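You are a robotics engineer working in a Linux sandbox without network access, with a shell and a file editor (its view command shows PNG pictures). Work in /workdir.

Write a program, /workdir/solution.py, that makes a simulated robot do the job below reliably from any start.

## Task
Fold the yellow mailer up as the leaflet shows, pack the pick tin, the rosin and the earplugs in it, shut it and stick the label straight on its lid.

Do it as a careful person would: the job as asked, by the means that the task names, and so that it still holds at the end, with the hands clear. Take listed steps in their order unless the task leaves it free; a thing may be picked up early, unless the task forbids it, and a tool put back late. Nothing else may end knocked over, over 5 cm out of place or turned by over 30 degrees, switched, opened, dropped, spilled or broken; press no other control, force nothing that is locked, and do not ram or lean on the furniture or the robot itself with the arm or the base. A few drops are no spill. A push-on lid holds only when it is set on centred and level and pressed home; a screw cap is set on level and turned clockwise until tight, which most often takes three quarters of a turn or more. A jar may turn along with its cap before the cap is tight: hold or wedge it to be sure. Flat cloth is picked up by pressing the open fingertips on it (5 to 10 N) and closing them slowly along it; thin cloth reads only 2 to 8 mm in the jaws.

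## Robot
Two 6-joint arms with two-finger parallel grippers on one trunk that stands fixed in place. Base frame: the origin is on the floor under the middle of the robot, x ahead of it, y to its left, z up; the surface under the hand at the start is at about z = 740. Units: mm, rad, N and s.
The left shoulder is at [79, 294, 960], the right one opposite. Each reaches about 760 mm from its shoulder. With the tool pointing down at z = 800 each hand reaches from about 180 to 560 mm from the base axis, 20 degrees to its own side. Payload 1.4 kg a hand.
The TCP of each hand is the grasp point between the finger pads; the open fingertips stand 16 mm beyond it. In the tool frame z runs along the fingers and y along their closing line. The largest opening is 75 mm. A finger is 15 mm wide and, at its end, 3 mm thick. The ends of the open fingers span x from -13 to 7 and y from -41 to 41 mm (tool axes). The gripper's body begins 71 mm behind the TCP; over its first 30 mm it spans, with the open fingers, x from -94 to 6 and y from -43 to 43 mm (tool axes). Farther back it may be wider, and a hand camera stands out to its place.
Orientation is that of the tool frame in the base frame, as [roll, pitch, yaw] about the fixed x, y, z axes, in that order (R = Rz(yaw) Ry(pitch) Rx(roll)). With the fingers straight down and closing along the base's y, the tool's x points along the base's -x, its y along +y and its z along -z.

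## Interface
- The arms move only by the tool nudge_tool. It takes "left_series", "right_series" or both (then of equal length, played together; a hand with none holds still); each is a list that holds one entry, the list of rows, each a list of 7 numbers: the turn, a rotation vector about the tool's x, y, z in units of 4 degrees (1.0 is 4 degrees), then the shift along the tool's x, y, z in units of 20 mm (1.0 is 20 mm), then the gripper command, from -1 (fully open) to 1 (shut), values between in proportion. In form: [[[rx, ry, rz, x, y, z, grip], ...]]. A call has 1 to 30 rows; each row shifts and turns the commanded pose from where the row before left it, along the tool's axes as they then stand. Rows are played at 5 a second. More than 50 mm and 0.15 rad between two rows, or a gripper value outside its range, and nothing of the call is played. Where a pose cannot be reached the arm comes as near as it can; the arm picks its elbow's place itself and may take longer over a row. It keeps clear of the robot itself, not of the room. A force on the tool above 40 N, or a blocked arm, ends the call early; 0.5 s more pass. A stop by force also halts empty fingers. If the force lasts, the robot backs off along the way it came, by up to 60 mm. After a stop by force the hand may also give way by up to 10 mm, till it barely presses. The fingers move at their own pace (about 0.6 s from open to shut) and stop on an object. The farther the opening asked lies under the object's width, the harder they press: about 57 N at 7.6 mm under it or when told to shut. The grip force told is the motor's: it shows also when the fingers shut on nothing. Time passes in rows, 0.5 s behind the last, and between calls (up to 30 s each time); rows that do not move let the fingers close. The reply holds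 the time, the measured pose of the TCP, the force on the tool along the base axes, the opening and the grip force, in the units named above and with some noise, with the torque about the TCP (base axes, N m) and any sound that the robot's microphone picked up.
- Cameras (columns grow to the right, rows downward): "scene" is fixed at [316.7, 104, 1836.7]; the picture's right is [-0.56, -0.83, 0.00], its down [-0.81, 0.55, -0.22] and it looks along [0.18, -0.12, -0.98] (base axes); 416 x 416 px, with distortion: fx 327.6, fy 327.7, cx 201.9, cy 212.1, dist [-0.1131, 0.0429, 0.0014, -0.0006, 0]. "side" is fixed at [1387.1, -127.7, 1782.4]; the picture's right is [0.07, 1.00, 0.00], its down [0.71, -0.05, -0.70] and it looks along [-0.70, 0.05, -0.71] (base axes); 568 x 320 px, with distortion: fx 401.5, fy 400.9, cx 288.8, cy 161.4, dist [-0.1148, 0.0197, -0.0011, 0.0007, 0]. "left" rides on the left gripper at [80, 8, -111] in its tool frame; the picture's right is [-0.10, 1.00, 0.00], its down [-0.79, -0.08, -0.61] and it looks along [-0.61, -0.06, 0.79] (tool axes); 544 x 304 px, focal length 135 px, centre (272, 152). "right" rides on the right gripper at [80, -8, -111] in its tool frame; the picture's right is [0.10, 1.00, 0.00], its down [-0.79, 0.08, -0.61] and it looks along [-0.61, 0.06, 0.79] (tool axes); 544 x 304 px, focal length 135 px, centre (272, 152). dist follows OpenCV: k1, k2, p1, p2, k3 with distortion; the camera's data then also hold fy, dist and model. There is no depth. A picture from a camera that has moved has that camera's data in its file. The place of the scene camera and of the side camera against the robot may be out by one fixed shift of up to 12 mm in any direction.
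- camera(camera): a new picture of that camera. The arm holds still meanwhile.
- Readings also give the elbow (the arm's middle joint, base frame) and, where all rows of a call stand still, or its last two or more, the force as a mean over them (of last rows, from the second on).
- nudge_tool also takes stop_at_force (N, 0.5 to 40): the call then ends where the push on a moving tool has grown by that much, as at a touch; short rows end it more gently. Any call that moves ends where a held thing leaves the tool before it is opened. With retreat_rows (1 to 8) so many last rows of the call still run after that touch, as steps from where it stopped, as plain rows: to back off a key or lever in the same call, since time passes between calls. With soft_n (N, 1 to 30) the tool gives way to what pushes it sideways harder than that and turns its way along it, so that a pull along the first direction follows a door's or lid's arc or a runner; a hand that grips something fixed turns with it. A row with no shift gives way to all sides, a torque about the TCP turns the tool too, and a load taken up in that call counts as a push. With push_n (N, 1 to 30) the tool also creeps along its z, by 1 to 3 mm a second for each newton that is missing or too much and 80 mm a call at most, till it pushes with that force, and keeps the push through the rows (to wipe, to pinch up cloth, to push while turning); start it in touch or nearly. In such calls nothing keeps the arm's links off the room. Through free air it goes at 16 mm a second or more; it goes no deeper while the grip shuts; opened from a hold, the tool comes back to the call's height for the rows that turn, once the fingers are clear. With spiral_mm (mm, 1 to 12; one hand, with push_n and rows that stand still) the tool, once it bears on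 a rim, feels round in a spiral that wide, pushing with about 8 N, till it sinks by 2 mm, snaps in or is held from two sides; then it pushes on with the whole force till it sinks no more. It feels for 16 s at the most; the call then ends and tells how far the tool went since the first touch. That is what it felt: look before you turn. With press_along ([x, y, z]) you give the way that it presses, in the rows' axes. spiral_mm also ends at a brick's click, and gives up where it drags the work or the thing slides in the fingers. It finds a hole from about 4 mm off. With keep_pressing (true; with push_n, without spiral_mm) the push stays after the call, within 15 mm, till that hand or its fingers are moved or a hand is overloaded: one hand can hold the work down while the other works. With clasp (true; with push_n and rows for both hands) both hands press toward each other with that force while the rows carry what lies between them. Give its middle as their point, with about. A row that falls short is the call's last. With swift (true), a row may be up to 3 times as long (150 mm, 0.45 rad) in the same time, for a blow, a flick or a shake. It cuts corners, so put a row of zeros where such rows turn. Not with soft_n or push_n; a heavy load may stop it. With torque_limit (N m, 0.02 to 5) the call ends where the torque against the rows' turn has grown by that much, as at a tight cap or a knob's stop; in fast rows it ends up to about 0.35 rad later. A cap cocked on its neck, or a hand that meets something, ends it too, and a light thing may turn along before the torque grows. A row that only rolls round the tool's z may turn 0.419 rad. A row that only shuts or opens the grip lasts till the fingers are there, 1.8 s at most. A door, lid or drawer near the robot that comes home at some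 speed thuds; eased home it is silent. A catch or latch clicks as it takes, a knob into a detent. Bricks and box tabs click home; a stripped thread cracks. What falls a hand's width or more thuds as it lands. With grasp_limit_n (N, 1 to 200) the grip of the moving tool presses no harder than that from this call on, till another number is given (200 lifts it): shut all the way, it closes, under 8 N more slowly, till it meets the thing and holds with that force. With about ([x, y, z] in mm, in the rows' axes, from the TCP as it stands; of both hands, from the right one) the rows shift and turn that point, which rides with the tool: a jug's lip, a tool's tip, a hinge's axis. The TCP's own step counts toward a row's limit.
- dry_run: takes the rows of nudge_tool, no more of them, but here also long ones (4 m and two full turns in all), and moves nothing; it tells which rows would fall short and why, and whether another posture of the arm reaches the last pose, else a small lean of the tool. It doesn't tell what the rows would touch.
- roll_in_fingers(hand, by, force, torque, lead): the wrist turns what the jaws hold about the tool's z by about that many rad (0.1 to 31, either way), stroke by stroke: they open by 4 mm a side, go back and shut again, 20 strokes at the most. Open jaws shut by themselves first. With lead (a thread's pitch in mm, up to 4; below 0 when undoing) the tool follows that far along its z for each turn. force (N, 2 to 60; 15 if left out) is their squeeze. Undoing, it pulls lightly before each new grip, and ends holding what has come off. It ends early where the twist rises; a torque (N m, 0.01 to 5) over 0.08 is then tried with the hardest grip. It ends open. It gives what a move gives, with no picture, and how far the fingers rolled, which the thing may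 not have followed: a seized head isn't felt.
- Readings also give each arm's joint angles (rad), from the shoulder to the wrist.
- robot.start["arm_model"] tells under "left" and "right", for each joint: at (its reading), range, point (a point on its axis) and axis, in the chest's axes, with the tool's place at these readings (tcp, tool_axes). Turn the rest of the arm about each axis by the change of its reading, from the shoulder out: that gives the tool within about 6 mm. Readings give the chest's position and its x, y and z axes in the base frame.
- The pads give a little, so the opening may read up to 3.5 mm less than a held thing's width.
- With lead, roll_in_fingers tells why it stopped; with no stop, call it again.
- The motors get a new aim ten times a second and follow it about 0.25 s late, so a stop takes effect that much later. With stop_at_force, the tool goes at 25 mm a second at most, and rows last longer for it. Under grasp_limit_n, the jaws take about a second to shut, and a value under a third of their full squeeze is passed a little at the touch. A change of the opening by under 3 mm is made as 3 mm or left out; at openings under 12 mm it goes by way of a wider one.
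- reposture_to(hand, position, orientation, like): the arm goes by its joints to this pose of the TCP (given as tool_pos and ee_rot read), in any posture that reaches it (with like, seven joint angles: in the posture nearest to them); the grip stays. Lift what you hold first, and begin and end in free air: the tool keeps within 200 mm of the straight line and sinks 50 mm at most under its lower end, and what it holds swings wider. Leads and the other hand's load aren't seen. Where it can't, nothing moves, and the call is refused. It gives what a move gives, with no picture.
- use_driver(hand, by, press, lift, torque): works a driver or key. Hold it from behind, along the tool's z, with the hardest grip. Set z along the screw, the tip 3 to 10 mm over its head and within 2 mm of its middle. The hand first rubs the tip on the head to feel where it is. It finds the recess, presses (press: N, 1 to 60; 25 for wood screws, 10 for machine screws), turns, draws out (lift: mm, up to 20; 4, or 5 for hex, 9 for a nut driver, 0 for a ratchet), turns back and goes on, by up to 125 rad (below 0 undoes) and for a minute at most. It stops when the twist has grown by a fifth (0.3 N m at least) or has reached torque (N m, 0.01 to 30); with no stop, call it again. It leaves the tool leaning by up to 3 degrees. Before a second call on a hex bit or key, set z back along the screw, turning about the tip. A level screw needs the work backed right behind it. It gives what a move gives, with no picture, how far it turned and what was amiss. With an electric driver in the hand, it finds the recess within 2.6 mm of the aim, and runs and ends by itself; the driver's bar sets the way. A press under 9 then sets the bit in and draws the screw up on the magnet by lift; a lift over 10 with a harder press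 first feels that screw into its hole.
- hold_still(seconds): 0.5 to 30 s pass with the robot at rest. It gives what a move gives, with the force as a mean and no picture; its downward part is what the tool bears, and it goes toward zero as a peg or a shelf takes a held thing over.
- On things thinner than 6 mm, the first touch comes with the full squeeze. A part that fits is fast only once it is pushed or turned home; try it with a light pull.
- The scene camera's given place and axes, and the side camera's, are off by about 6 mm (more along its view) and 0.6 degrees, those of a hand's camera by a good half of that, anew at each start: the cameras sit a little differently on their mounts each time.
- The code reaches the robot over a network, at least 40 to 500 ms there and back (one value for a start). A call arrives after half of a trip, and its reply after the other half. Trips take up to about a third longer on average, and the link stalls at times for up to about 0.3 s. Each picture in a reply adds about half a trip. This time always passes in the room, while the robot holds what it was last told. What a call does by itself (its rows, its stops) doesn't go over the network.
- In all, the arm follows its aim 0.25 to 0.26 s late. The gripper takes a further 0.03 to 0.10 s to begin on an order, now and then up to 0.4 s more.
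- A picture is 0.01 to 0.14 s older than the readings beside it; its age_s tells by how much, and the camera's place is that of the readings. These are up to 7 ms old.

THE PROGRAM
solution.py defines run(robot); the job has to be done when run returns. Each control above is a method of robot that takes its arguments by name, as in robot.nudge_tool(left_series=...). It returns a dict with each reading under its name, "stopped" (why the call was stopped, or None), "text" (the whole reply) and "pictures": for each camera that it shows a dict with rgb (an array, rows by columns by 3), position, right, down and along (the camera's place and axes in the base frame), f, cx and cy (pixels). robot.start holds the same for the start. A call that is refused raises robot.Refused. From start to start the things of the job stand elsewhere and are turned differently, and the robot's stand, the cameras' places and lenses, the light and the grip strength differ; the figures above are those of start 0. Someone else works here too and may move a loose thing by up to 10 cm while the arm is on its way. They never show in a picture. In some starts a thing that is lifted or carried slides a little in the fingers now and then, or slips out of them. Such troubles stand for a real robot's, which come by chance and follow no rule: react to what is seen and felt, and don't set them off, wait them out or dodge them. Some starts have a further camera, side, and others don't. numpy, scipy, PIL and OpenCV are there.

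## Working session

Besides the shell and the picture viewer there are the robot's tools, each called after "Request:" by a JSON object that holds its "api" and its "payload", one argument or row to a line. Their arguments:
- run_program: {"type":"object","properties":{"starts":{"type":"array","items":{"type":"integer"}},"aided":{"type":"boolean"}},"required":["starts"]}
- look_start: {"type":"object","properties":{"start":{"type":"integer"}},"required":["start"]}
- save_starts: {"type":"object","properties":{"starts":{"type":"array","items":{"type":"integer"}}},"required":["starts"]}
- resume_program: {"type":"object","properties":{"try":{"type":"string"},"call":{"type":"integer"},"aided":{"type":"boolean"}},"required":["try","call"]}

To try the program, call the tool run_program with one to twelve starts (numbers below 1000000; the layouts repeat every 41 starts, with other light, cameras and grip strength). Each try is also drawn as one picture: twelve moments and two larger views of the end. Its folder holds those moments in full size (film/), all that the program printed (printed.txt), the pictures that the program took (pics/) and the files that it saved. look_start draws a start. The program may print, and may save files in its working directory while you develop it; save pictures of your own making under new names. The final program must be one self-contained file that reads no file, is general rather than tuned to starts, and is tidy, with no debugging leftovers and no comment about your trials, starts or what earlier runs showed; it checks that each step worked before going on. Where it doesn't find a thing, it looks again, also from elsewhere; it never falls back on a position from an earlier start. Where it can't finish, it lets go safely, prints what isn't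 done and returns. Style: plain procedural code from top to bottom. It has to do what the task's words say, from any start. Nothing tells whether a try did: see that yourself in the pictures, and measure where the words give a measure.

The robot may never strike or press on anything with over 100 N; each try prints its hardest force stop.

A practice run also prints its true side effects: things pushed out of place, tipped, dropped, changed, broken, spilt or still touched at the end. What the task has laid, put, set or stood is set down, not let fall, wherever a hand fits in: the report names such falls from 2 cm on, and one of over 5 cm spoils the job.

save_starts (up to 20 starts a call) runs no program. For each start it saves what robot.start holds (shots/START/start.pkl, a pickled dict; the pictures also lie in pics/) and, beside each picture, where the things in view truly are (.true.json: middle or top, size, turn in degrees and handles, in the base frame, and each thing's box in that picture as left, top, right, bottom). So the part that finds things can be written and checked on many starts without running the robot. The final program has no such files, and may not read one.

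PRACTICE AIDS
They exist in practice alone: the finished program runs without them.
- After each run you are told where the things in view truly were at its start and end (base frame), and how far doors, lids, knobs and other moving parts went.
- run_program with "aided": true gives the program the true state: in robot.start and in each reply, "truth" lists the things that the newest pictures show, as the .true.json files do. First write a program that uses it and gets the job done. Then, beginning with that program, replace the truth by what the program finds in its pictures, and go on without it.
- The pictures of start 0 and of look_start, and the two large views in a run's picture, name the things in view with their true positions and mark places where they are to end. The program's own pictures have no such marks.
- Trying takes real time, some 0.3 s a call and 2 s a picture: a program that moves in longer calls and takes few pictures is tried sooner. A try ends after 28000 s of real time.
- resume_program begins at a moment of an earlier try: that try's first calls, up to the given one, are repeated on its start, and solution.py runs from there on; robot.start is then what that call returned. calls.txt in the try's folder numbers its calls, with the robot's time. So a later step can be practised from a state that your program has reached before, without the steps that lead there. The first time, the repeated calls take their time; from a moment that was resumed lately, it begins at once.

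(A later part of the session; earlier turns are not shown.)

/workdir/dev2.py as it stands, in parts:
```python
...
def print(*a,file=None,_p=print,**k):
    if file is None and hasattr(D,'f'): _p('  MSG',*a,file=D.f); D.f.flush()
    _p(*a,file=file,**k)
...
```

View /workdir/v/m.png

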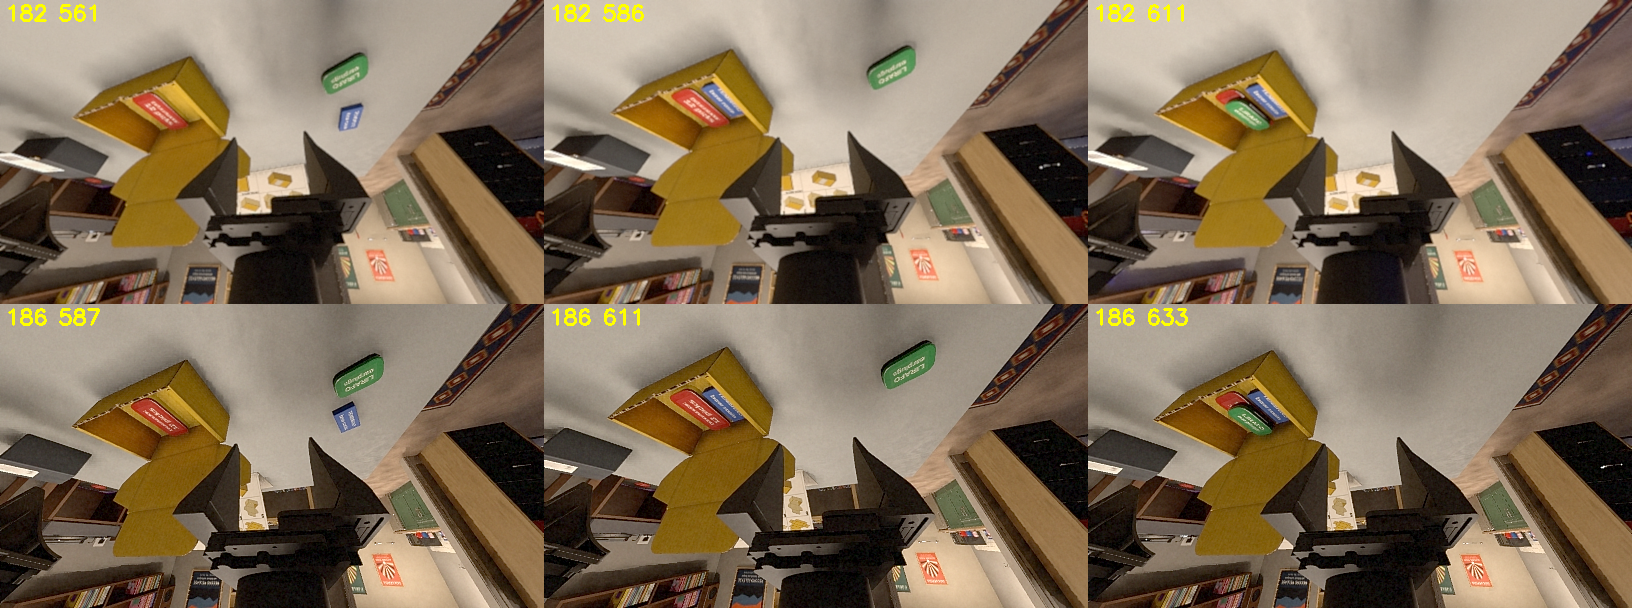

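```bash
cd /workdir; python - <<'E'
import ast,re,collections
s=open('solution.py').read(); t=ast.parse(s)
defs=[n.name for n in t.body if isinstance(n,(ast.FunctionDef,ast.ClassDef))]
for n in t.body:
    if isinstance(n,ast.Assign):
        defs+=[x.id for tg in n.targets for x in ast.walk(tg) if isinstance(x,ast.Name)]
    if isinstance(n,(ast.Import,ast.ImportFrom)): defs+=[(a.asname or a.name) for a in n.names]
loads=collections.Counter(x.id for x in ast.walk(t) if isinstance(x,ast.Name) and isinstance(x.ctx,ast.Load))
print('unused',[d for d in defs if not loads[d]])
print('dups',[k for k,v in collections.Counter(defs).items() if v>1])
for f in t.body:
    if isinstance(f,ast.FunctionDef):
        st={x.id for x in ast.walk(f) if isinstance(x,ast.Name) and isinstance(x.ctx,ast.Store)}|{a.arg for a in f.args.args}
        ld={x.id for x in ast.walk(f) if isinstance(x,ast.Name) and isinstance(x.ctx,ast.Load)}
        if st-ld-{'_'}: print('unused local',f.name,st-ld-{'_'})
for i,l in enumerate(s.split('\n'),1):
    if re.search(r'\bopen\(|pickle|truth|print\(|TODO|debug|imwrite|imread|\btrial|earlier run|start \d',l): print(i,l)
E
sed -n 1,140p solution.py
```

```text
unused ['run']
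dups []
1257         print(f'{what}: {trouble}')
2121             print(f'Stopped: {trouble}. Not done: {undone}.')
"""Fold the mailer, pack it, shut it and label it.

Lengths are in mm, forces in N, angles of poses and creases in degrees.
"""
import contextlib
import itertools
import re
from collections import namedtuple
from types import SimpleNamespace

import cv2
import numpy as np
from scipy.ndimage import map_coordinates
from scipy.sparse.csgraph import dijkstra
from scipy.spatial.distance import cdist
from scipy.spatial.transform import Rotation

HANDS = ('left', 'right')
SIDE = {'left': 1, 'right': -1}
OTHER = {'left': 'right', 'right': 'left'}
TABLE = 740.0
UP = np.array([0.0, 0.0, 1.0])

S = SimpleNamespace()  # the robot and all that is known so far


class Mishap(Exception):
    """A move did not go as planned; its step may be tried again."""


class OutOfReach(Mishap):
    """The robot came only as near to a pose as it could."""


class GiveUp(Exception):
    """A step of the job cannot be done."""


# ---------------------------------------------------------------- geometry

def turn(axis, rad):
    x, y, z = axis
    k = np.array([[0, -z, y], [z, 0, -x], [-y, x, 0]])
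    return np.eye(3) + np.sin(rad) * k + (1 - np.cos(rad)) * k @ k


def rot_x(deg):
    return turn((1, 0, 0), np.radians(deg))


def rot_y(deg):
    return turn((0, 1, 0), np.radians(deg))


def rot_z(deg):
    return turn((0, 0, 1), np.radians(deg))


def from_vector(vector):
    size = np.linalg.norm(vector)
    return turn(vector / size, size) if size > 1e-12 else np.eye(3)


def to_vector(rot):
    return Rotation.from_matrix(rot).as_rotvec()


def vec(*values):
    return np.array(values, float)


def unit(vector):
    return vector / np.linalg.norm(vector, axis=-1, keepdims=True).clip(1e-9)


def limited(vector, size):
    return unit(vector) * min(np.linalg.norm(vector), size)


def cos(deg):
    return np.cos(np.radians(deg))


def sin(deg):
    return np.sin(np.radians(deg))


def wrap(deg, period=360):
    return (deg + period / 2) % period - period / 2


def between(*keys, parts=5):
    return [values for start, end in zip(keys, keys[1:]) for values in np.linspace(start, end, parts + 1)[1:]]


def tool(yaw=0, tilt=0, roll=0, spin=0):
    """Tool pointing down, its fingers tilted ahead and rolled to the left, all turned by yaw."""
    return rot_z(yaw) @ rot_x(roll) @ rot_y(-tilt) @ np.diag([-1.0, 1, -1]) @ rot_z(spin)


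# ---------------------------------------------------------------- arms

JOINTS = [0, 1, 3, 4, 5, 6]                         # the readings that belong to real joints
ELBOW, STRAIGHT = 2, 0.3                            # the elbow's joint, and its angle just short of a straight arm
STIFFNESS = vec(80, 80, 80, 10, 10, 10)             # N m / rad
STICTION = vec(4.5, 14, 11, 7, 7.5, 7) / 1000       # rad by which a joint trails its aim
TIP = vec(0, 0, 14)                                 # end of the shut fingers in the tool frame
EYE, GAZE = vec(80, 0, -111), vec(-0.61, 0, 0.79)   # place and axis of the hand's camera in the tool frame
OPEN, SHUT = 75, 0
SLACK = 15                                          # degrees that the tool may be off where a joint is at its end
POSTURES = vec(0.5, 0.7, 1.4, 0.7, 1.57, 1.2), vec(0.5, 0.7, 1.4, 0.7, 1.57, -1.2)

Way = namedtuple('Way', 'point rot force tip jaws', defaults=((0, 0, 0), TIP, None))
Box = namedtuple('Box', 'middle yaw size')
STAND = Box(vec(0, 0, 825), 0, (320, 900, 50))      # the plate that carries the arms
UNSEEN = Box(vec(500, 0, TABLE), 0, (700, 1400, 120))   # kept clear of until it is known what stands there


def read_arm(hand):
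    model = S.reading['arm_model'][hand]
    chest = np.array(S.reading['chest position'])
    return SimpleNamespace(
        at=np.array(model['at'])[JOINTS], limits=np.array(model['range'])[JOINTS],
        points=np.array(model['point'])[JOINTS] + chest, axes=unit(np.array(model['axis'])[JOINTS]),
        tcp=np.array(model['tcp']) + chest, rot=Rotation.from_matrix(np.array(model['tool_axes']).T).as_matrix(),
        aim=read_pose(hand), astray=False, offset=np.zeros(6), mount=np.zeros(6),
        opening=OPEN, load=[], source=None, holding=None)


def forward(hand, q):
    """Place, orientation and Jacobian of the TCP."""
    arm = S.arm[hand]
    rot, shift, points, axes = np.eye(3), np.zeros(3), [], []
    for point, axis, angle in zip(arm.points, arm.axes, q - arm.at):
        points.append(rot @ point + shift)
        axes.append(rot @ axis)
        rot = rot @ turn(axis, angle)
        shift = points[-1] - rot @ point
    tcp = rot @ arm.tcp + shift
    return tcp, rot @ arm.rot, np.vstack([np.cross(axes, tcp - points).T, np.transpose(axes)])
```

Request:
{"api": "run_program", "payload": {
  "starts": [195,196,197,198,199,200,201,202,203,205,206,208]
}}

```text
start 195: the program ran to its end; ended at 1500 s after 722 calls; force stops 0; side effects: none; picture: runs/115_start195/film.png
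truly, at the start (base frame, mm): yellow mailer middle [329.0, -120.0, 741.0], turned -82.0 degrees; pick tin middle [275.0, 208.0, 748.0], turned -70.0 degrees; yellow mailer inside top [333.0, -119.0, 743.0], turned -82.0 degrees; rosin middle [511.0, 293.0, 748.0], turned 64.0 degrees; earplugs middle [383.0, 241.0, 748.0], turned -108.0 degrees; label middle [386.0, -479.0, 815.0], turned -55.0 degrees; yellow mailer right outer wall middle [349.0, -259.0, 741.0], turned to -0.0 degrees (shut 90.0, open 0.0); yellow mailer right back ear middle [441.0, -231.0, 741.0], turned to 0.0 degrees (shut 90.0, open 0.0); yellow mailer back wall middle [424.0, -106.0, 741.0], turned to -0.0 degrees (shut 90.0, open 0.0); yellow mailer right wall top middle [355.0, -299.0, 741.0], turned to 0.0 degrees (shut 90.0, open 0.0); yellow mailer right front ear middle [254.0, -259.0, 741.0], turned to -0.0 degrees (shut 90.0, open 0.0); yellow mailer front wall middle [234.0, -134.0, 741.0], turned to 0.0 degrees (shut 90.0, open 0.0); yellow mailer right inner wall middle [361.0, -338.0, 741.0], turned to 0.0 degrees (shut 90.0, open 0.0); yellow mailer right lid wing middle [535.0, -210.0, 741.0], turned to 0.0 degrees (shut 90.0, open 0.0); yellow mailer lid middle [517.0, -92.0, 741.0], turned to -0.0 degrees (shut 90.0, open 0.0); yellow mailer left outer wall middle [308.0, 19.0, 741.0], turned to -0.0 degrees (shut 90.0, open 0.0)
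truly, at the end (base frame, mm): yellow mailer middle [393.0, -28.0, 741.0], turned -69.0 degrees; pick tin middle [413.0, -51.0, 751.0], turned 21.0 degrees; yellow mailer inside top [397.0, -26.0, 743.0], turned -69.0 degrees; earplugs middle [403.0, -46.0, 768.0], turned -159.0 degrees; label middle [401.0, -44.0, 815.0], turned -69.0 degrees; yellow mailer left wall top middle [357.0, 65.0, 816.0], turned to 84.6 degrees (shut 90.0, open 0.0); yellow mailer right wall top middle [430.0, -121.0, 816.0], turned to 89.0 degrees (shut 90.0, open 0.0); yellow mailer left back ear middle [386.0, 77.0, 777.0], turned to 89.5 degrees (shut 90.0, open 0.0); yellow mailer right front ear middle [399.0, -133.0, 777.0], turned to 89.5 degrees (shut 90.0, open 0.0); yellow mailer left outer wall middle [355.0, 68.0, 779.0], turned to 89.7 degrees (shut 90.0, open 0.0); yellow mailer left lid wing middle [362.0, 58.0, 786.0], turned to 91.9 degrees (shut 90.0, open 0.0); yellow mailer left inner wall middle [358.0, 62.0, 780.0], turned to 94.8 degrees (shut 90.0, open 0.0); yellow mailer right outer wall middle [431.0, -124.0, 779.0], turned to 89.6 degrees (shut 90.0, open 0.0); yellow mailer right lid wing middle [428.0, -112.0, 786.0], turned to 92.6 degrees (shut 90.0, open 0.0); yellow mailer right inner wall middle [428.0, -118.0, 779.0], turned to 90.4 degrees (shut 90.0, open 0.0); yellow mailer left front ear middle [326.0, 53.0, 777.0], turned to 89.5 degrees (shut 90.0, open 0.0)
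truly, parts that move: yellow mailer right outer wall turns from 90 (shut) to 0 (open) degrees: -0 at the start, -2.3 to 90.4 on the way, 89.6 at the end; yellow mailer right back ear turns from 90 (shut) to 0 (open) degrees: 0 at the start, -1.1 to 157.6 on the way, 89.5 at the end; yellow mailer back wall turns from 90 (shut) to 0 (open) degrees: -0 at the start, -0.1 to 142.3 on the way, 91 at the end; yellow mailer right wall top turns from 90 (shut) to 0 (open) degrees: 0 at the start, -2.7 to 90.1 on the way, 89 at the end; yellow mailer right front ear turns from 90 (shut) to 0 (open) degrees: -0 at the start, -25.9 to 145.6 on the way, 89.5 at the end; yellow mailer front wall turns from 90 (shut) to 0 (open) degrees: 0 at the start, 0 to 142 on the way, 89.4 at the end; yellow mailer right inner wall turns from 90 (shut) to 0 (open) degrees: 0 at the start, -0.2 to 140 on the way, 90.4 at the end; yellow mailer right lid wing turns from 90 (shut) to 0 (open) degrees: 0 at the start, 0 to 155.6 on the way, 92.6 at the end

start 196: the program ran to its end; ended at 1715 s after 717 calls; force stops 0; side effects: none; picture: runs/115_start196/film.png
truly, at the start (base frame, mm): yellow mailer middle [342.0, -82.0, 741.0], turned -62.0 degrees; pick tin middle [216.0, 249.0, 748.0], turned -85.0 degrees; yellow mailer inside top [346.0, -80.0, 743.0], turned -62.0 degrees; rosin middle [444.0, 221.0, 748.0], turned -106.0 degrees; earplugs middle [340.0, 195.0, 748.0], turned -91.0 degrees; label middle [314.0, -480.0, 815.0], turned -79.0 degrees; yellow mailer front wall middle [258.0, -127.0, 741.0], turned to 0.0 degrees (shut 90.0, open 0.0); yellow mailer right front ear middle [318.0, -238.0, 741.0], turned to -0.0 degrees (shut 90.0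, open 0.0); yellow mailer right outer wall middle [408.0, -206.0, 741.0], turned to -0.0 degrees (shut 90.0, open 0.0); yellow mailer left inner wall middle [238.0, 112.0, 741.0], turned to 0.0 degrees (shut 90.0, open 0.0); yellow mailer back wall middle [427.0, -37.0, 741.0], turned to -0.0 degrees (shut 90.0, open 0.0); yellow mailer left wall top middle [257.0, 77.0, 741.0], turned to 0.0 degrees (shut 90.0, open 0.0); yellow mailer left front ear middle [199.0, -15.0, 741.0], turned to -0.0 degrees (shut 90.0, open 0.0); yellow mailer left back ear middle [366.0, 74.0, 741.0], turned to 0.0 degrees (shut 90.0, open 0.0); yellow mailer right wall top middle [427.0, -242.0, 741.0], turned to 0.0 degrees (shut 90.0, open 0.0); yellow mailer left outer wall middle [276.0, 42.0, 741.0], turned to -0.0 degrees (shut 90.0, open 0.0)
truly, at the end (base frame, mm): yellow mailer middle [379.0, -32.0, 741.0], turned -65.0 degrees; pick tin middle [399.0, -55.0, 751.0], turned 24.0 degrees; rosin middle [374.0, 8.0, 751.0], turned -155.0 degrees; earplugs middle [394.0, -50.0, 768.0], turned -155.0 degrees; label middle [389.0, -51.0, 815.0], turned -66.0 degrees; yellow mailer left wall top middle [336.0, 59.0, 816.0], turned to 77.4 degrees (shut 90.0, open 0.0); yellow mailer right wall top middle [421.0, -123.0, 816.0], turned to 82.4 degrees (shut 90.0, open 0.0); yellow mailer left back ear middle [365.0, 72.0, 777.0], turned to 89.6 degrees (shut 90.0, open 0.0); yellow mailer right front ear middle [392.0, -136.0, 777.0], turned to 89.5 degrees (shut 90.0, open 0.0); yellow mailer left outer wall middle [335.0, 62.0, 779.0], turned to 89.8 degrees (shut 90.0, open 0.0); yellow mailer left lid wing middle [342.0, 52.0, 786.0], turned to 91.2 degrees (shut 90.0, open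 0.0); yellow mailer left inner wall middle [338.0, 55.0, 781.0], turned to 101.9 degrees (shut 90.0, open 0.0); yellow mailer right outer wall middle [423.0, -126.0, 779.0], turned to 89.7 degrees (shut 90.0, open 0.0); yellow mailer right lid wing middle [419.0, -114.0, 786.0], turned to 92.0 degrees (shut 90.0, open 0.0); yellow mailer right inner wall middle [420.0, -119.0, 780.0], turned to 97.0 degrees (shut 90.0, open 0.0); yellow mailer left front ear middle [307.0, 45.0, 777.0], turned to 89.5 degrees (shut 90.0, open 0.0)
truly, parts that move: yellow mailer front wall turns from 90 (shut) to 0 (open) degrees: 0 at the start, 0 to 140.7 on the way, 89.4 at the end; yellow mailer right front ear turns from 90 (shut) to 0 (open) degrees: -0 at the start, -24.3 to 148.9 on the way, 89.5 at the end; yellow mailer right outer wall turns from 90 (shut) to 0 (open) degrees: -0 at the start, -0 to 90.4 on the way, 89.7 at the end; yellow mailer left inner wall turns from 90 (shut) to 0 (open) degrees: 0 at the start, 0 to 131.5 on the way, 101.9 at the end; yellow mailer back wall turns from 90 (shut) to 0 (open) degrees: -0 at the start, -0.1 to 141.5 on the way, 91 at the end; yellow mailer left wall top turns from 90 (shut) to 0 (open) degrees: 0 at the start, -2.7 to 79.5 on the way, 77.4 at the end; yellow mailer left front ear turns from 90 (shut) to 0 (open) degrees: -0 at the start, -1.2 to 145.1 on the way, 89.5 at the end; yellow mailer left back ear turns from 90 (shut) to 0 (open) degrees: 0 at the start, -13 to 149 on the way, 89.6 at the end

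start 197: the program ran to its end; ended at 1669 s after 737 calls; force stops 0; side effects: none; picture: runs/115_start197/film.png
truly, at the start (base frame, mm): yellow mailer middle [409.0, -47.0, 741.0], turned -100.0 degrees; pick tin middle [346.0, 303.0, 748.0], turned -104.0 degrees; yellow mailer inside top [413.0, -48.0, 743.0], turned -100.0 degrees; rosin middle [543.0, 272.0, 748.0], turned -123.0 degrees; earplugs middle [427.0, 269.0, 748.0], turned -90.0 degrees; label middle [420.0, -455.0, 815.0], turned -105.0 degrees; yellow mailer front wall middle [315.0, -31.0, 741.0], turned to 0.0 degrees (shut 90.0, open 0.0); yellow mailer right front ear middle [295.0, -156.0, 741.0], turned to -0.0 degrees (shut 90.0, open 0.0); yellow mailer left front ear middle [337.0, 94.0, 741.0], turned to -0.0 degrees (shut 90.0, open 0.0); yellow mailer left inner wall middle [446.0, 171.0, 741.0], turned to 0.0 degrees (shut 90.0, open 0.0); yellow mailer left wall top middle [440.0, 131.0, 741.0], turned to 0.0 degrees (shut 90.0, open 0.0); yellow mailer right outer wall middle [386.0, -185.0, 741.0], turned to -0.0 degrees (shut 90.0, open 0.0); yellow mailer left outer wall middle [433.0, 92.0, 741.0], turned to -0.0 degrees (shut 90.0, open 0.0); yellow mailer right wall top middle [379.0, -225.0, 741.0], turned to 0.0 degrees (shut 90.0, open 0.0); yellow mailer back wall middle [504.0, -63.0, 741.0], turned to -0.0 degrees (shut 90.0, open 0.0); yellow mailer right back ear middle [482.0, -187.0, 741.0], turned to 0.0 degrees (shut 90.0, open 0.0)
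truly, at the end (base frame, mm): yellow mailer middle [380.0, -17.0, 741.0], turned -67.0 degrees; pick tin middle [397.0, -39.0, 751.0], turned -158.0 degrees; yellow mailer inside top [384.0, -15.0, 743.0], turned -67.0 degrees; rosin middle [375.0, 19.0, 751.0], turned -157.0 degrees; earplugs middle [395.0, -34.0, 768.0], turned -158.0 degrees; label middle [392.0, -36.0, 815.0], turned -67.0 degrees; yellow mailer right wall top middle [419.0, -109.0, 816.0], turned to 88.3 degrees (shut 90.0, open 0.0); yellow mailer left wall top middle [342.0, 76.0, 816.0], turned to 83.7 degrees (shut 90.0, open 0.0); yellow mailer right front ear middle [389.0, -122.0, 777.0], turned to 89.5 degrees (shut 90.0, open 0.0); yellow mailer left back ear middle [371.0, 88.0, 777.0], turned to 89.5 degrees (shut 90.0, open 0.0); yellow mailer right outer wall middle [420.0, -112.0, 779.0], turned to 89.6 degrees (shut 90.0, open 0.0); yellow mailer left outer wall middle [340.0, 79.0, 779.0], turned to 89.7 degrees (shut 90.0, open 0.0); yellow mailer left lid wing middle [346.0, 69.0, 786.0], turned to 89.2 degrees (shut 90.0, open 0.0); yellow mailer right inner wall middle [418.0, -106.0, 779.0], turned to 91.2 degrees (shut 90.0, open 0.0); yellow mailer right lid wing middle [417.0, -99.0, 786.0], turned to 93.9 degrees (shut 90.0, open 0.0); yellow mailer left inner wall middle [343.0, 72.0, 780.0], turned to 95.7 degrees (shut 90.0, open 0.0)
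truly, parts that move: yellow mailer front wall turns from 90 (shut) to 0 (open) degrees: 0 at the start, 0 to 139.6 on the way, 89.4 at the end; yellow mailer right front ear turns from 90 (shut) to 0 (open) degrees: -0 at the start, -21 to 145 on the way, 89.5 at the end; yellow mailer left front ear turns from 90 (shut) to 0 (open) degrees: -0 at the start, -1.2 to 147.3 on the way, 89.5 at the end; yellow mailer left inner wall turns from 90 (shut) to 0 (open) degrees: 0 at the start, -0.1 to 129.7 on the way, 95.7 at the end; yellow mailer left wall top turns from 90 (shut) to 0 (open) degrees: 0 at the start, -0.1 to 86.2 on the way, 83.7 at the end; yellow mailer right outer wall turns from 90 (shut) to 0 (open) degrees: -0 at the start, -3.9 to 90.4 on the way, 89.6 at the end; yellow mailer left outer wall turns from 90 (shut) to 0 (open) degrees: -0 at the start, -0 to 91.6 on the way, 89.7 at the end; yellow mailer right wall top turns from 90 (shut) to 0 (open) degrees: 0 at the start, -2.8 to 89.4 on the way, 88.3 at the end

start 198: the program ran to its end; ended at 1449 s after 718 calls; force stops 0; side effects: none; picture: runs/115_start198/film.png
truly, at the start (base frame, mm): yellow mailer middle [425.0, -89.0, 741.0], turned -63.0 degrees; pick tin middle [311.0, 277.0, 748.0], turned -93.0 degrees; yellow mailer inside top [428.0, -87.0, 743.0], turned -63.0 degrees; rosin middle [557.0, 346.0, 748.0], turned -112.0 degrees; earplugs middle [407.0, 289.0, 748.0], turned -83.0 degrees; label middle [381.0, -390.0, 815.0], turned -69.0 degrees; label feeder middle [416.0, -376.0, 777.0], turned -69.0 degrees; yellow mailer left inner wall middle [326.0, 108.0, 741.0], turned to 0.0 degrees (shut 90.0, open 0.0); yellow mailer left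 wall top middle [344.0, 73.0, 741.0], turned to 0.0 degrees (shut 90.0, open 0.0); yellow mailer left outer wall middle [362.0, 36.0, 741.0], turned to -0.0 degrees (shut 90.0, open 0.0); yellow mailer left front ear middle [284.0, -18.0, 741.0], turned to -0.0 degrees (shut 90.0, open 0.0); yellow mailer left back ear middle [453.0, 66.0, 741.0], turned to 0.0 degrees (shut 90.0, open 0.0); yellow mailer right front ear middle [397.0, -245.0, 741.0], turned to -0.0 degrees (shut 90.0, open 0.0); yellow mailer right inner wall middle [523.0, -287.0, 741.0], turned to 0.0 degrees (shut 90.0, open 0.0); yellow mailer left lid wing middle [541.0, 103.0, 741.0], turned to 0.0 degrees (shut 90.0, open 0.0); yellow mailer right wall top middle [506.0, -251.0, 741.0], turned to 0.0 degrees (shut 90.0, open 0.0)
truly, at the end (base frame, mm): yellow mailer middle [381.0, -15.0, 741.0], turned -64.0 degrees; pick tin middle [400.0, -41.0, 751.0], turned -154.0 degrees; yellow mailer inside top [384.0, -14.0, 743.0], turned -64.0 degrees; rosin middle [372.0, 20.0, 751.0], turned -154.0 degrees; earplugs middle [399.0, -28.0, 768.0], turned 26.0 degrees; label middle [392.0, -33.0, 815.0], turned -64.0 degrees; yellow mailer left wall top middle [336.0, 75.0, 816.0], turned to 78.8 degrees (shut 90.0, open 0.0); yellow mailer right wall top middle [425.0, -105.0, 816.0], turned to 82.5 degrees (shut 90.0, open 0.0); yellow mailer left back ear middle [365.0, 89.0, 777.0], turned to 89.5 degrees (shut 90.0, open 0.0); yellow mailer left outer wall middle [335.0, 78.0, 779.0], turned to 89.7 degrees (shut 90.0, open 0.0); yellow mailer left lid wing middle [341.0, 68.0, 786.0], turned to 89.2 degrees (shut 90.0, open 0.0); yellow mailer right outer wall middle [426.0, -108.0,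 779.0], turned to 89.7 degrees (shut 90.0, open 0.0); yellow mailer left inner wall middle [338.0, 71.0, 780.0], turned to 100.5 degrees (shut 90.0, open 0.0); yellow mailer right lid wing middle [423.0, -97.0, 786.0], turned to 90.1 degrees (shut 90.0, open 0.0); yellow mailer right inner wall middle [423.0, -102.0, 780.0], turned to 96.9 degrees (shut 90.0, open 0.0); label feeder middle [416.0, -376.0, 777.0], turned -69.0 degrees
truly, parts that move: yellow mailer left inner wall turns from 90 (shut) to 0 (open) degrees: 0 at the start, 0 to 131.3 on the way, 100.5 at the end; yellow mailer left wall top turns from 90 (shut) to 0 (open) degrees: 0 at the start, -2.7 to 79.7 on the way, 78.8 at the end; yellow mailer left outer wall turns from 90 (shut) to 0 (open) degrees: -0 at the start, -0.1 to 91.3 on the way, 89.7 at the end; yellow mailer left front ear turns from 90 (shut) to 0 (open) degrees: -0 at the start, -1.2 to 146.1 on the way, 89.5 at the end; yellow mailer left back ear turns from 90 (shut) to 0 (open) degrees: 0 at the start, -13 to 142.2 on the way, 89.5 at the end; yellow mailer right front ear turns from 90 (shut) to 0 (open) degrees: -0 at the start, -24.2 to 144.2 on the way, 89.5 at the end; yellow mailer right inner wall turns from 90 (shut) to 0 (open) degrees: 0 at the start, 0 to 138.1 on the way, 96.9 at the end; yellow mailer left lid wing turns from 90 (shut) to 0 (open) degrees: 0 at the start, -35.3 to 146.8 on the way, 89.2 at the end

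start 199: the program ran to its end; ended at 1830 s after 782 calls; force stops 0; side effects: none; picture: runs/115_start199/film.png
truly, at the start (base frame, mm): yellow mailer middle [311.0, -190.0, 741.0], turned -66.0 degrees; pick tin middle [197.0, 212.0, 748.0], turned -103.0 degrees; yellow mailer inside top [314.0, -188.0, 743.0], turned -66.0 degrees; rosin middle [437.0, 150.0, 748.0], turned 160.0 degrees; earplugs middle [334.0, 168.0, 748.0], turned -64.0 degrees; label middle [287.0, -540.0, 815.0], turned -64.0 degrees; yellow mailer right outer wall middle [368.0, -318.0, 741.0], turned to -0.0 degrees (shut 90.0, open 0.0); yellow mailer right front ear middle [276.0, -344.0, 741.0], turned to -0.0 degrees (shut 90.0, open 0.0); yellow mailer front wall middle [223.0, -229.0, 741.0], turned to 0.0 degrees (shut 90.0, open 0.0); yellow mailer right wall top middle [385.0, -354.0, 741.0], turned to 0.0 degrees (shut 90.0, open 0.0); yellow mailer right back ear middle [449.0, -266.0, 741.0], turned to 0.0 degrees (shut 90.0, open 0.0); yellow mailer back wall middle [398.0, -150.0, 741.0], turned to -0.0 degrees (shut 90.0, open 0.0); yellow mailer left inner wall middle [220.0, 12.0, 741.0], turned to 0.0 degrees (shut 90.0, open 0.0); yellow mailer right inner wall middle [401.0, -391.0, 741.0], turned to 0.0 degrees (shut 90.0, open 0.0); yellow mailer left wall top middle [236.0, -25.0, 741.0], turned to 0.0 degrees (shut 90.0, open 0.0); yellow mailer left outer wall middle [253.0, -61.0, 741.0], turned to -0.0 degrees (shut 90.0, open 0.0)
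truly, at the end (base frame, mm): yellow mailer middle [383.0, -26.0, 741.0], turned -71.0 degrees; pick tin middle [399.0, -48.0, 751.0], turned 18.0 degrees; yellow mailer inside top [387.0, -25.0, 743.0], turned -71.0 degrees; rosin middle [378.0, 11.0, 751.0], turned -161.0 degrees; earplugs middle [406.0, -39.0, 768.0], turned 18.0 degrees; label middle [391.0, -52.0, 815.0], turned -70.0 degrees; yellow mailer right wall top middle [416.0, -121.0, 815.0], turned to 93.6 degrees (shut 90.0, open 0.0); yellow mailer left wall top middle [350.0, 68.0, 816.0], turned to 77.0 degrees (shut 90.0, open 0.0); yellow mailer right front ear middle [384.0, -132.0, 777.0], turned to 89.5 degrees (shut 90.0, open 0.0); yellow mailer right outer wall middle [417.0, -124.0, 779.0], turned to 89.7 degrees (shut 90.0, open 0.0); yellow mailer left back ear middle [380.0, 79.0, 777.0], turned to 89.6 degrees (shut 90.0, open 0.0); yellow mailer right lid wing middle [414.0, -112.0, 786.0], turned to 91.4 degrees (shut 90.0, open 0.0); yellow mailer right inner wall middle [414.0, -117.0, 779.0], turned to 85.9 degrees (shut 90.0, open 0.0); yellow mailer left outer wall middle [349.0, 71.0, 779.0], turned to 89.8 degrees (shut 90.0, open 0.0); yellow mailer left lid wing middle [355.0, 62.0, 786.0], turned to 89.2 degrees (shut 90.0, open 0.0); yellow mailer left inner wall middle [352.0, 65.0, 781.0], turned to 102.3 degrees (shut 90.0, open 0.0)
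truly, parts that move: yellow mailer right outer wall turns from 90 (shut) to 0 (open) degrees: -0 at the start, -0 to 90.4 on the way, 89.7 at the end; yellow mailer right front ear turns from 90 (shut) to 0 (open) degrees: -0 at the start, -23.4 to 146.7 on the way, 89.5 at the end; yellow mailer front wall turns from 90 (shut) to 0 (open) degrees: 0 at the start, 0 to 142.4 on the way, 89.4 at the end; yellow mailer right wall top turns from 90 (shut) to 0 (open) degrees: 0 at the start, -2.8 to 93.8 on the way, 93.6 at the end; yellow mailer right back ear turns from 90 (shut) to 0 (open) degrees: 0 at the start, -12.9 to 146 on the way, 89.5 at the end; yellow mailer back wall turns from 90 (shut) to 0 (open) degrees: -0 at the start, -0 to 142.2 on the way, 90.9 at the end; yellow mailer left inner wall turns from 90 (shut) to 0 (open) degrees: 0 at the start, 0 to 132.9 on the way, 102.3 at the end; yellow mailer right inner wall turns from 90 (shut) to 0 (open) degrees: 0 at the start, 0 to 140.7 on the way, 85.9 at the end

start 200: the program ran to its end; ended at 1508 s after 731 calls; force stops 0; side effects: none; picture: runs/115_start200/film.png
truly, at the start (base frame, mm): yellow mailer middle [426.0, -60.0, 741.0], turned -112.0 degrees; pick tin middle [324.0, 255.0, 748.0], turned -91.0 degrees; yellow mailer inside top [429.0, -61.0, 743.0], turned -112.0 degrees; rosin middle [552.0, 249.0, 748.0], turned 105.0 degrees; earplugs middle [422.0, 252.0, 748.0], turned -101.0 degrees; label middle [391.0, -503.0, 815.0], turned -99.0 degrees; yellow mailer right outer wall middle [372.0, -190.0, 741.0], turned to -0.0 degrees (shut 90.0, open 0.0); yellow mailer right wall top middle [357.0, -227.0, 741.0], turned to 0.0 degrees (shut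 90.0, open 0.0); yellow mailer right front ear middle [290.0, -141.0, 741.0], turned to -0.0 degrees (shut 90.0, open 0.0); yellow mailer right inner wall middle [342.0, -264.0, 741.0], turned to 0.0 degrees (shut 90.0, open 0.0); yellow mailer left front ear middle [387.0, 93.0, 741.0], turned to -0.0 degrees (shut 90.0, open 0.0); yellow mailer right back ear middle [465.0, -213.0, 741.0], turned to 0.0 degrees (shut 90.0, open 0.0); yellow mailer left inner wall middle [510.0, 144.0, 741.0], turned to 0.0 degrees (shut 90.0, open 0.0); yellow mailer front wall middle [337.0, -23.0, 741.0], turned to 0.0 degrees (shut 90.0, open 0.0); yellow mailer left wall top middle [495.0, 107.0, 741.0], turned to 0.0 degrees (shut 90.0, open 0.0); yellow mailer left outer wall middle [479.0, 70.0, 741.0], turned to -0.0 degrees (shut 90.0, open 0.0)
truly, at the end (base frame, mm): yellow mailer middle [378.0, -30.0, 741.0], turned -69.0 degrees; pick tin middle [396.0, -55.0, 751.0], turned 20.0 degrees; yellow mailer inside top [381.0, -29.0, 743.0], turned -69.0 degrees; rosin middle [371.0, 5.0, 751.0], turned -159.0 degrees; earplugs middle [392.0, -49.0, 768.0], turned -159.0 degrees; label middle [389.0, -51.0, 815.0], turned -70.0 degrees; yellow mailer right wall top middle [414.0, -123.0, 816.0], turned to 81.8 degrees (shut 90.0, open 0.0); yellow mailer left wall top middle [341.0, 63.0, 816.0], turned to 81.9 degrees (shut 90.0, open 0.0); yellow mailer right front ear middle [384.0, -135.0, 777.0], turned to 89.5 degrees (shut 90.0, open 0.0); yellow mailer left back ear middle [371.0, 75.0, 777.0], turned to 89.5 degrees (shut 90.0, open 0.0); yellow mailer right outer wall middle [416.0, -127.0, 779.0], turned to 89.7 degrees (shut 90.0, open 0.0); yellow mailer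 right lid wing middle [413.0, -116.0, 786.0], turned to 89.2 degrees (shut 90.0, open 0.0); yellow mailer left outer wall middle [340.0, 66.0, 779.0], turned to 89.7 degrees (shut 90.0, open 0.0); yellow mailer right inner wall middle [413.0, -120.0, 780.0], turned to 97.6 degrees (shut 90.0, open 0.0); yellow mailer left lid wing middle [346.0, 55.0, 786.0], turned to 92.5 degrees (shut 90.0, open 0.0); yellow mailer left inner wall middle [342.0, 60.0, 780.0], turned to 97.5 degrees (shut 90.0, open 0.0)
truly, parts that move: yellow mailer right outer wall turns from 90 (shut) to 0 (open) degrees: -0 at the start, -1.5 to 90.4 on the way, 89.7 at the end; yellow mailer right wall top turns from 90 (shut) to 0 (open) degrees: 0 at the start, -2.8 to 82 on the way, 81.8 at the end; yellow mailer right front ear turns from 90 (shut) to 0 (open) degrees: -0 at the start, -23.1 to 147 on the way, 89.5 at the end; yellow mailer right inner wall turns from 90 (shut) to 0 (open) degrees: 0 at the start, -0.1 to 139.2 on the way, 97.6 at the end; yellow mailer left front ear turns from 90 (shut) to 0 (open) degrees: -0 at the start, -1.2 to 146.2 on the way, 89.5 at the end; yellow mailer right back ear turns from 90 (shut) to 0 (open) degrees: 0 at the start, -1.1 to 144.9 on the way, 89.5 at the end; yellow mailer left inner wall turns from 90 (shut) to 0 (open) degrees: 0 at the start, 0 to 129.8 on the way, 97.5 at the end; yellow mailer front wall turns from 90 (shut) to 0 (open) degrees: 0 at the start, 0 to 142.1 on the way, 89.4 at the end

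start 201: the program ran to its end; ended at 1553 s after 733 calls; force stops 0; side effects: none; picture: runs/115_start201/film.png
truly, at the start (base frame, mm): yellow mailer middle [301.0, -33.0, 741.0], turned -100.0 degrees; pick tin middle [218.0, 243.0, 748.0], turned -98.0 degrees; yellow mailer inside top [304.0, -34.0, 743.0], turned -100.0 degrees; rosin middle [449.0, 275.0, 748.0], turned -176.0 degrees; earplugs middle [328.0, 312.0, 748.0], turned -103.0 degrees; label middle [304.0, -417.0, 815.0], turned -76.0 degrees; yellow mailer back wall middle [395.0, -50.0, 741.0], turned to -0.0 degrees (shut 90.0, open 0.0); yellow mailer right outer wall middle [275.0, -171.0, 741.0], turned to -0.0 degrees (shut 90.0, open 0.0); yellow mailer right back ear middle [371.0, -175.0, 741.0], turned to 0.0 degrees (shut 90.0, open 0.0); yellow mailer front wall middle [206.0, -16.0, 741.0], turned to 0.0 degrees (shut 90.0, open 0.0); yellow mailer right wall top middle [268.0, -211.0, 741.0], turned to 0.0 degrees (shut 90.0, open 0.0); yellow mailer left inner wall middle [340.0, 184.0, 741.0], turned to 0.0 degrees (shut 90.0, open 0.0); yellow mailer left wall top middle [333.0, 145.0, 741.0], turned to 0.0 degrees (shut 90.0, open 0.0); yellow mailer right front ear middle [185.0, -141.0, 741.0], turned to -0.0 degrees (shut 90.0, open 0.0); yellow mailer left outer wall middle [326.0, 105.0, 741.0], turned to -0.0 degrees (shut 90.0, open 0.0); yellow mailer left front ear middle [230.0, 108.0, 741.0], turned to -0.0 degrees (shut 90.0, open 0.0)
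truly, at the end (base frame, mm): yellow mailer middle [386.0, -26.0, 741.0], turned -67.0 degrees; pick tin middle [404.0, -46.0, 751.0], turned 21.0 degrees; rosin middle [382.0, 14.0, 751.0], turned -157.0 degrees; earplugs middle [398.0, -43.0, 768.0], turned -158.0 degrees; label middle [399.0, -43.0, 815.0], turned -67.0 degrees; yellow mailer right wall top middle [425.0, -118.0, 816.0], turned to 80.2 degrees (shut 90.0, open 0.0); yellow mailer left wall top middle [346.0, 66.0, 816.0], turned to 81.1 degrees (shut 90.0, open 0.0); yellow mailer left back ear middle [376.0, 79.0, 777.0], turned to 89.5 degrees (shut 90.0, open 0.0); yellow mailer right outer wall middle [427.0, -121.0, 779.0], turned to 89.7 degrees (shut 90.0, open 0.0); yellow mailer left outer wall middle [345.0, 70.0, 779.0], turned to 89.7 degrees (shut 90.0, open 0.0); yellow mailer right inner wall middle [424.0, -114.0, 780.0], turned to 99.1 degrees (shut 90.0, open 0.0); yellow mailer left lid wing middle [351.0, 60.0, 786.0], turned to 89.2 degrees (shut 90.0, open 0.0); yellow mailer right lid wing middle [424.0, -108.0, 786.0], turned to 92.4 degrees (shut 90.0, open 0.0); yellow mailer left inner wall middle [348.0, 63.0, 780.0], turned to 98.3 degrees (shut 90.0, open 0.0); yellow mailer right back ear middle [455.0, -105.0, 777.0], turned to 89.5 degrees (shut 90.0, open 0.0); yellow mailer left front ear middle [316.0, 53.0, 777.0], turned to 89.5 degrees (shut 90.0, open 0.0)
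truly, parts that move: yellow mailer back wall turns from 90 (shut) to 0 (open) degrees: -0 at the start, -0.1 to 142 on the way, 90.8 at the end; yellow mailer right outer wall turns from 90 (shut) to 0 (open) degrees: -0 at the start, -0 to 90.4 on the way, 89.7 at the end; yellow mailer right back ear turns from 90 (shut) to 0 (open) degrees: 0 at the start, -12.4 to 148.9 on the way, 89.5 at the end; yellow mailer front wall turns from 90 (shut) to 0 (open) degrees: 0 at the start, 0 to 141.9 on the way, 89.4 at the end; yellow mailer right wall top turns from 90 (shut) to 0 (open) degrees: 0 at the start, -2.5 to 80.5 on the way, 80.2 at the end; yellow mailer left inner wall turns from 90 (shut) to 0 (open) degrees: 0 at the start, 0 to 132.2 on the way, 98.3 at the end; yellow mailer left wall top turns from 90 (shut) to 0 (open) degrees: 0 at the start, -2.4 to 83 on the way, 81.1 at the end; yellow mailer right front ear turns from 90 (shut) to 0 (open) degrees: -0 at the start, -23.7 to 149.7 on the way, 89.5 at the end
raising the front wall: the ear stayed flat

start 202: the program ran to its end; ended at 1595 s after 761 calls; force stops 0; side effects: none; picture: runs/115_start202/film.png
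truly, at the start (base frame, mm): yellow mailer middle [322.0, -46.0, 741.0], turned -102.0 degrees; pick tin middle [252.0, 276.0, 748.0], turned -114.0 degrees; yellow mailer inside top [326.0, -47.0, 743.0], turned -102.0 degrees; rosin middle [502.0, 336.0, 748.0], turned -148.0 degrees; earplugs middle [364.0, 301.0, 748.0], turned -84.0 degrees; label middle [386.0, -433.0, 815.0], turned -122.0 degrees; yellow mailer left front ear middle [257.0, 98.0, 741.0], turned to -0.0 degrees (shut 90.0, open 0.0); yellow mailer left wall top middle [361.0, 130.0, 741.0], turned to 0.0 degrees (shut 90.0, open 0.0); yellow mailer left inner wall middle [370.0, 169.0, 741.0], turned to 0.0 degrees (shut 90.0, open 0.0); yellow mailer left outer wall middle [352.0, 91.0, 741.0], turned to -0.0 degrees (shut 90.0, open 0.0); yellow mailer front wall middle [229.0, -26.0, 741.0], turned to 0.0 degrees (shut 90.0, open 0.0); yellow mailer right front ear middle [202.0, -149.0, 741.0], turned to -0.0 degrees (shut 90.0, open 0.0); yellow mailer right outer wall middle [292.0, -183.0, 741.0], turned to -0.0 degrees (shut 90.0, open 0.0); yellow mailer left back ear middle [442.0, 57.0, 741.0], turned to 0.0 degrees (shut 90.0, open 0.0); yellow mailer back wall middle [416.0, -67.0, 741.0], turned to -0.0 degrees (shut 90.0, open 0.0); yellow mailer right wall top middle [283.0, -223.0, 741.0], turned to 0.0 degrees (shut 90.0, open 0.0)
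truly, at the end (base frame, mm): yellow mailer middle [374.0, -15.0, 741.0], turned -70.0 degrees; pick tin middle [392.0, -41.0, 751.0], turned -160.0 degrees; yellow mailer inside top [378.0, -13.0, 743.0], turned -70.0 degrees; rosin middle [371.0, 23.0, 751.0], turned -160.0 degrees; earplugs middle [397.0, -31.0, 768.0], turned 19.0 degrees; label middle [382.0, -32.0, 815.0], turned -71.0 degrees; yellow mailer right wall top middle [409.0, -109.0, 816.0], turned to 89.2 degrees (shut 90.0, open 0.0); yellow mailer left wall top middle [340.0, 79.0, 816.0], turned to 86.7 degrees (shut 90.0, open 0.0); yellow mailer right front ear middle [378.0, -120.0, 777.0], turned to 89.5 degrees (shut 90.0, open 0.0); yellow mailer left back ear middle [370.0, 90.0, 777.0], turned to 89.5 degrees (shut 90.0, open 0.0); yellow mailer right outer wall middle [410.0, -112.0, 779.0], turned to 89.6 degrees (shut 90.0, open 0.0); yellow mailer left outer wall middle [338.0, 82.0, 779.0], turned to 89.6 degrees (shut 90.0, open 0.0); yellow mailer right lid wing middle [407.0, -100.0, 786.0], turned to 90.9 degrees (shut 90.0, open 0.0); yellow mailer right inner wall middle [407.0, -105.0, 779.0], turned to 90.2 degrees (shut 90.0, open 0.0); yellow mailer left lid wing middle [344.0, 72.0, 786.0], turned to 91.0 degrees (shut 90.0, open 0.0); yellow mailer left inner wall middle [341.0, 76.0, 779.0], turned to 92.8 degrees (shut 90.0, open 0.0)
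truly, parts that move: yellow mailer left front ear turns from 90 (shut) to 0 (open) degrees: -0 at the start, -1.2 to 150.5 on the way, 89.5 at the end; yellow mailer left wall top turns from 90 (shut) to 0 (open) degrees: 0 at the start, -2.6 to 89.5 on the way, 86.7 at the end; yellow mailer left inner wall turns from 90 (shut) to 0 (open) degrees: 0 at the start, 0 to 131.4 on the way, 92.8 at the end; yellow mailer left outer wall turns from 90 (shut) to 0 (open) degrees: -0 at the start, -0 to 91.1 on the way, 89.6 at the end; yellow mailer front wall turns from 90 (shut) to 0 (open) degrees: 0 at the start, 0 to 143.2 on the way, 89.4 at the end; yellow mailer right front ear turns from 90 (shut) to 0 (open) degrees: -0 at the start, -23.9 to 148.5 on the way, 89.5 at the end; yellow mailer right outer wall turns from 90 (shut) to 0 (open) degrees: -0 at the start, -0 to 90.4 on the way, 89.6 at the end; yellow mailer left back ear turns from 90 (shut) to 0 (open) degrees: 0 at the start, -13.6 to 143.7 on the way, 89.5 at the end

start 203: the program ran to its end; ended at 1558 s after 745 calls; force stops 0; side effects: none; picture: runs/115_start203/film.png
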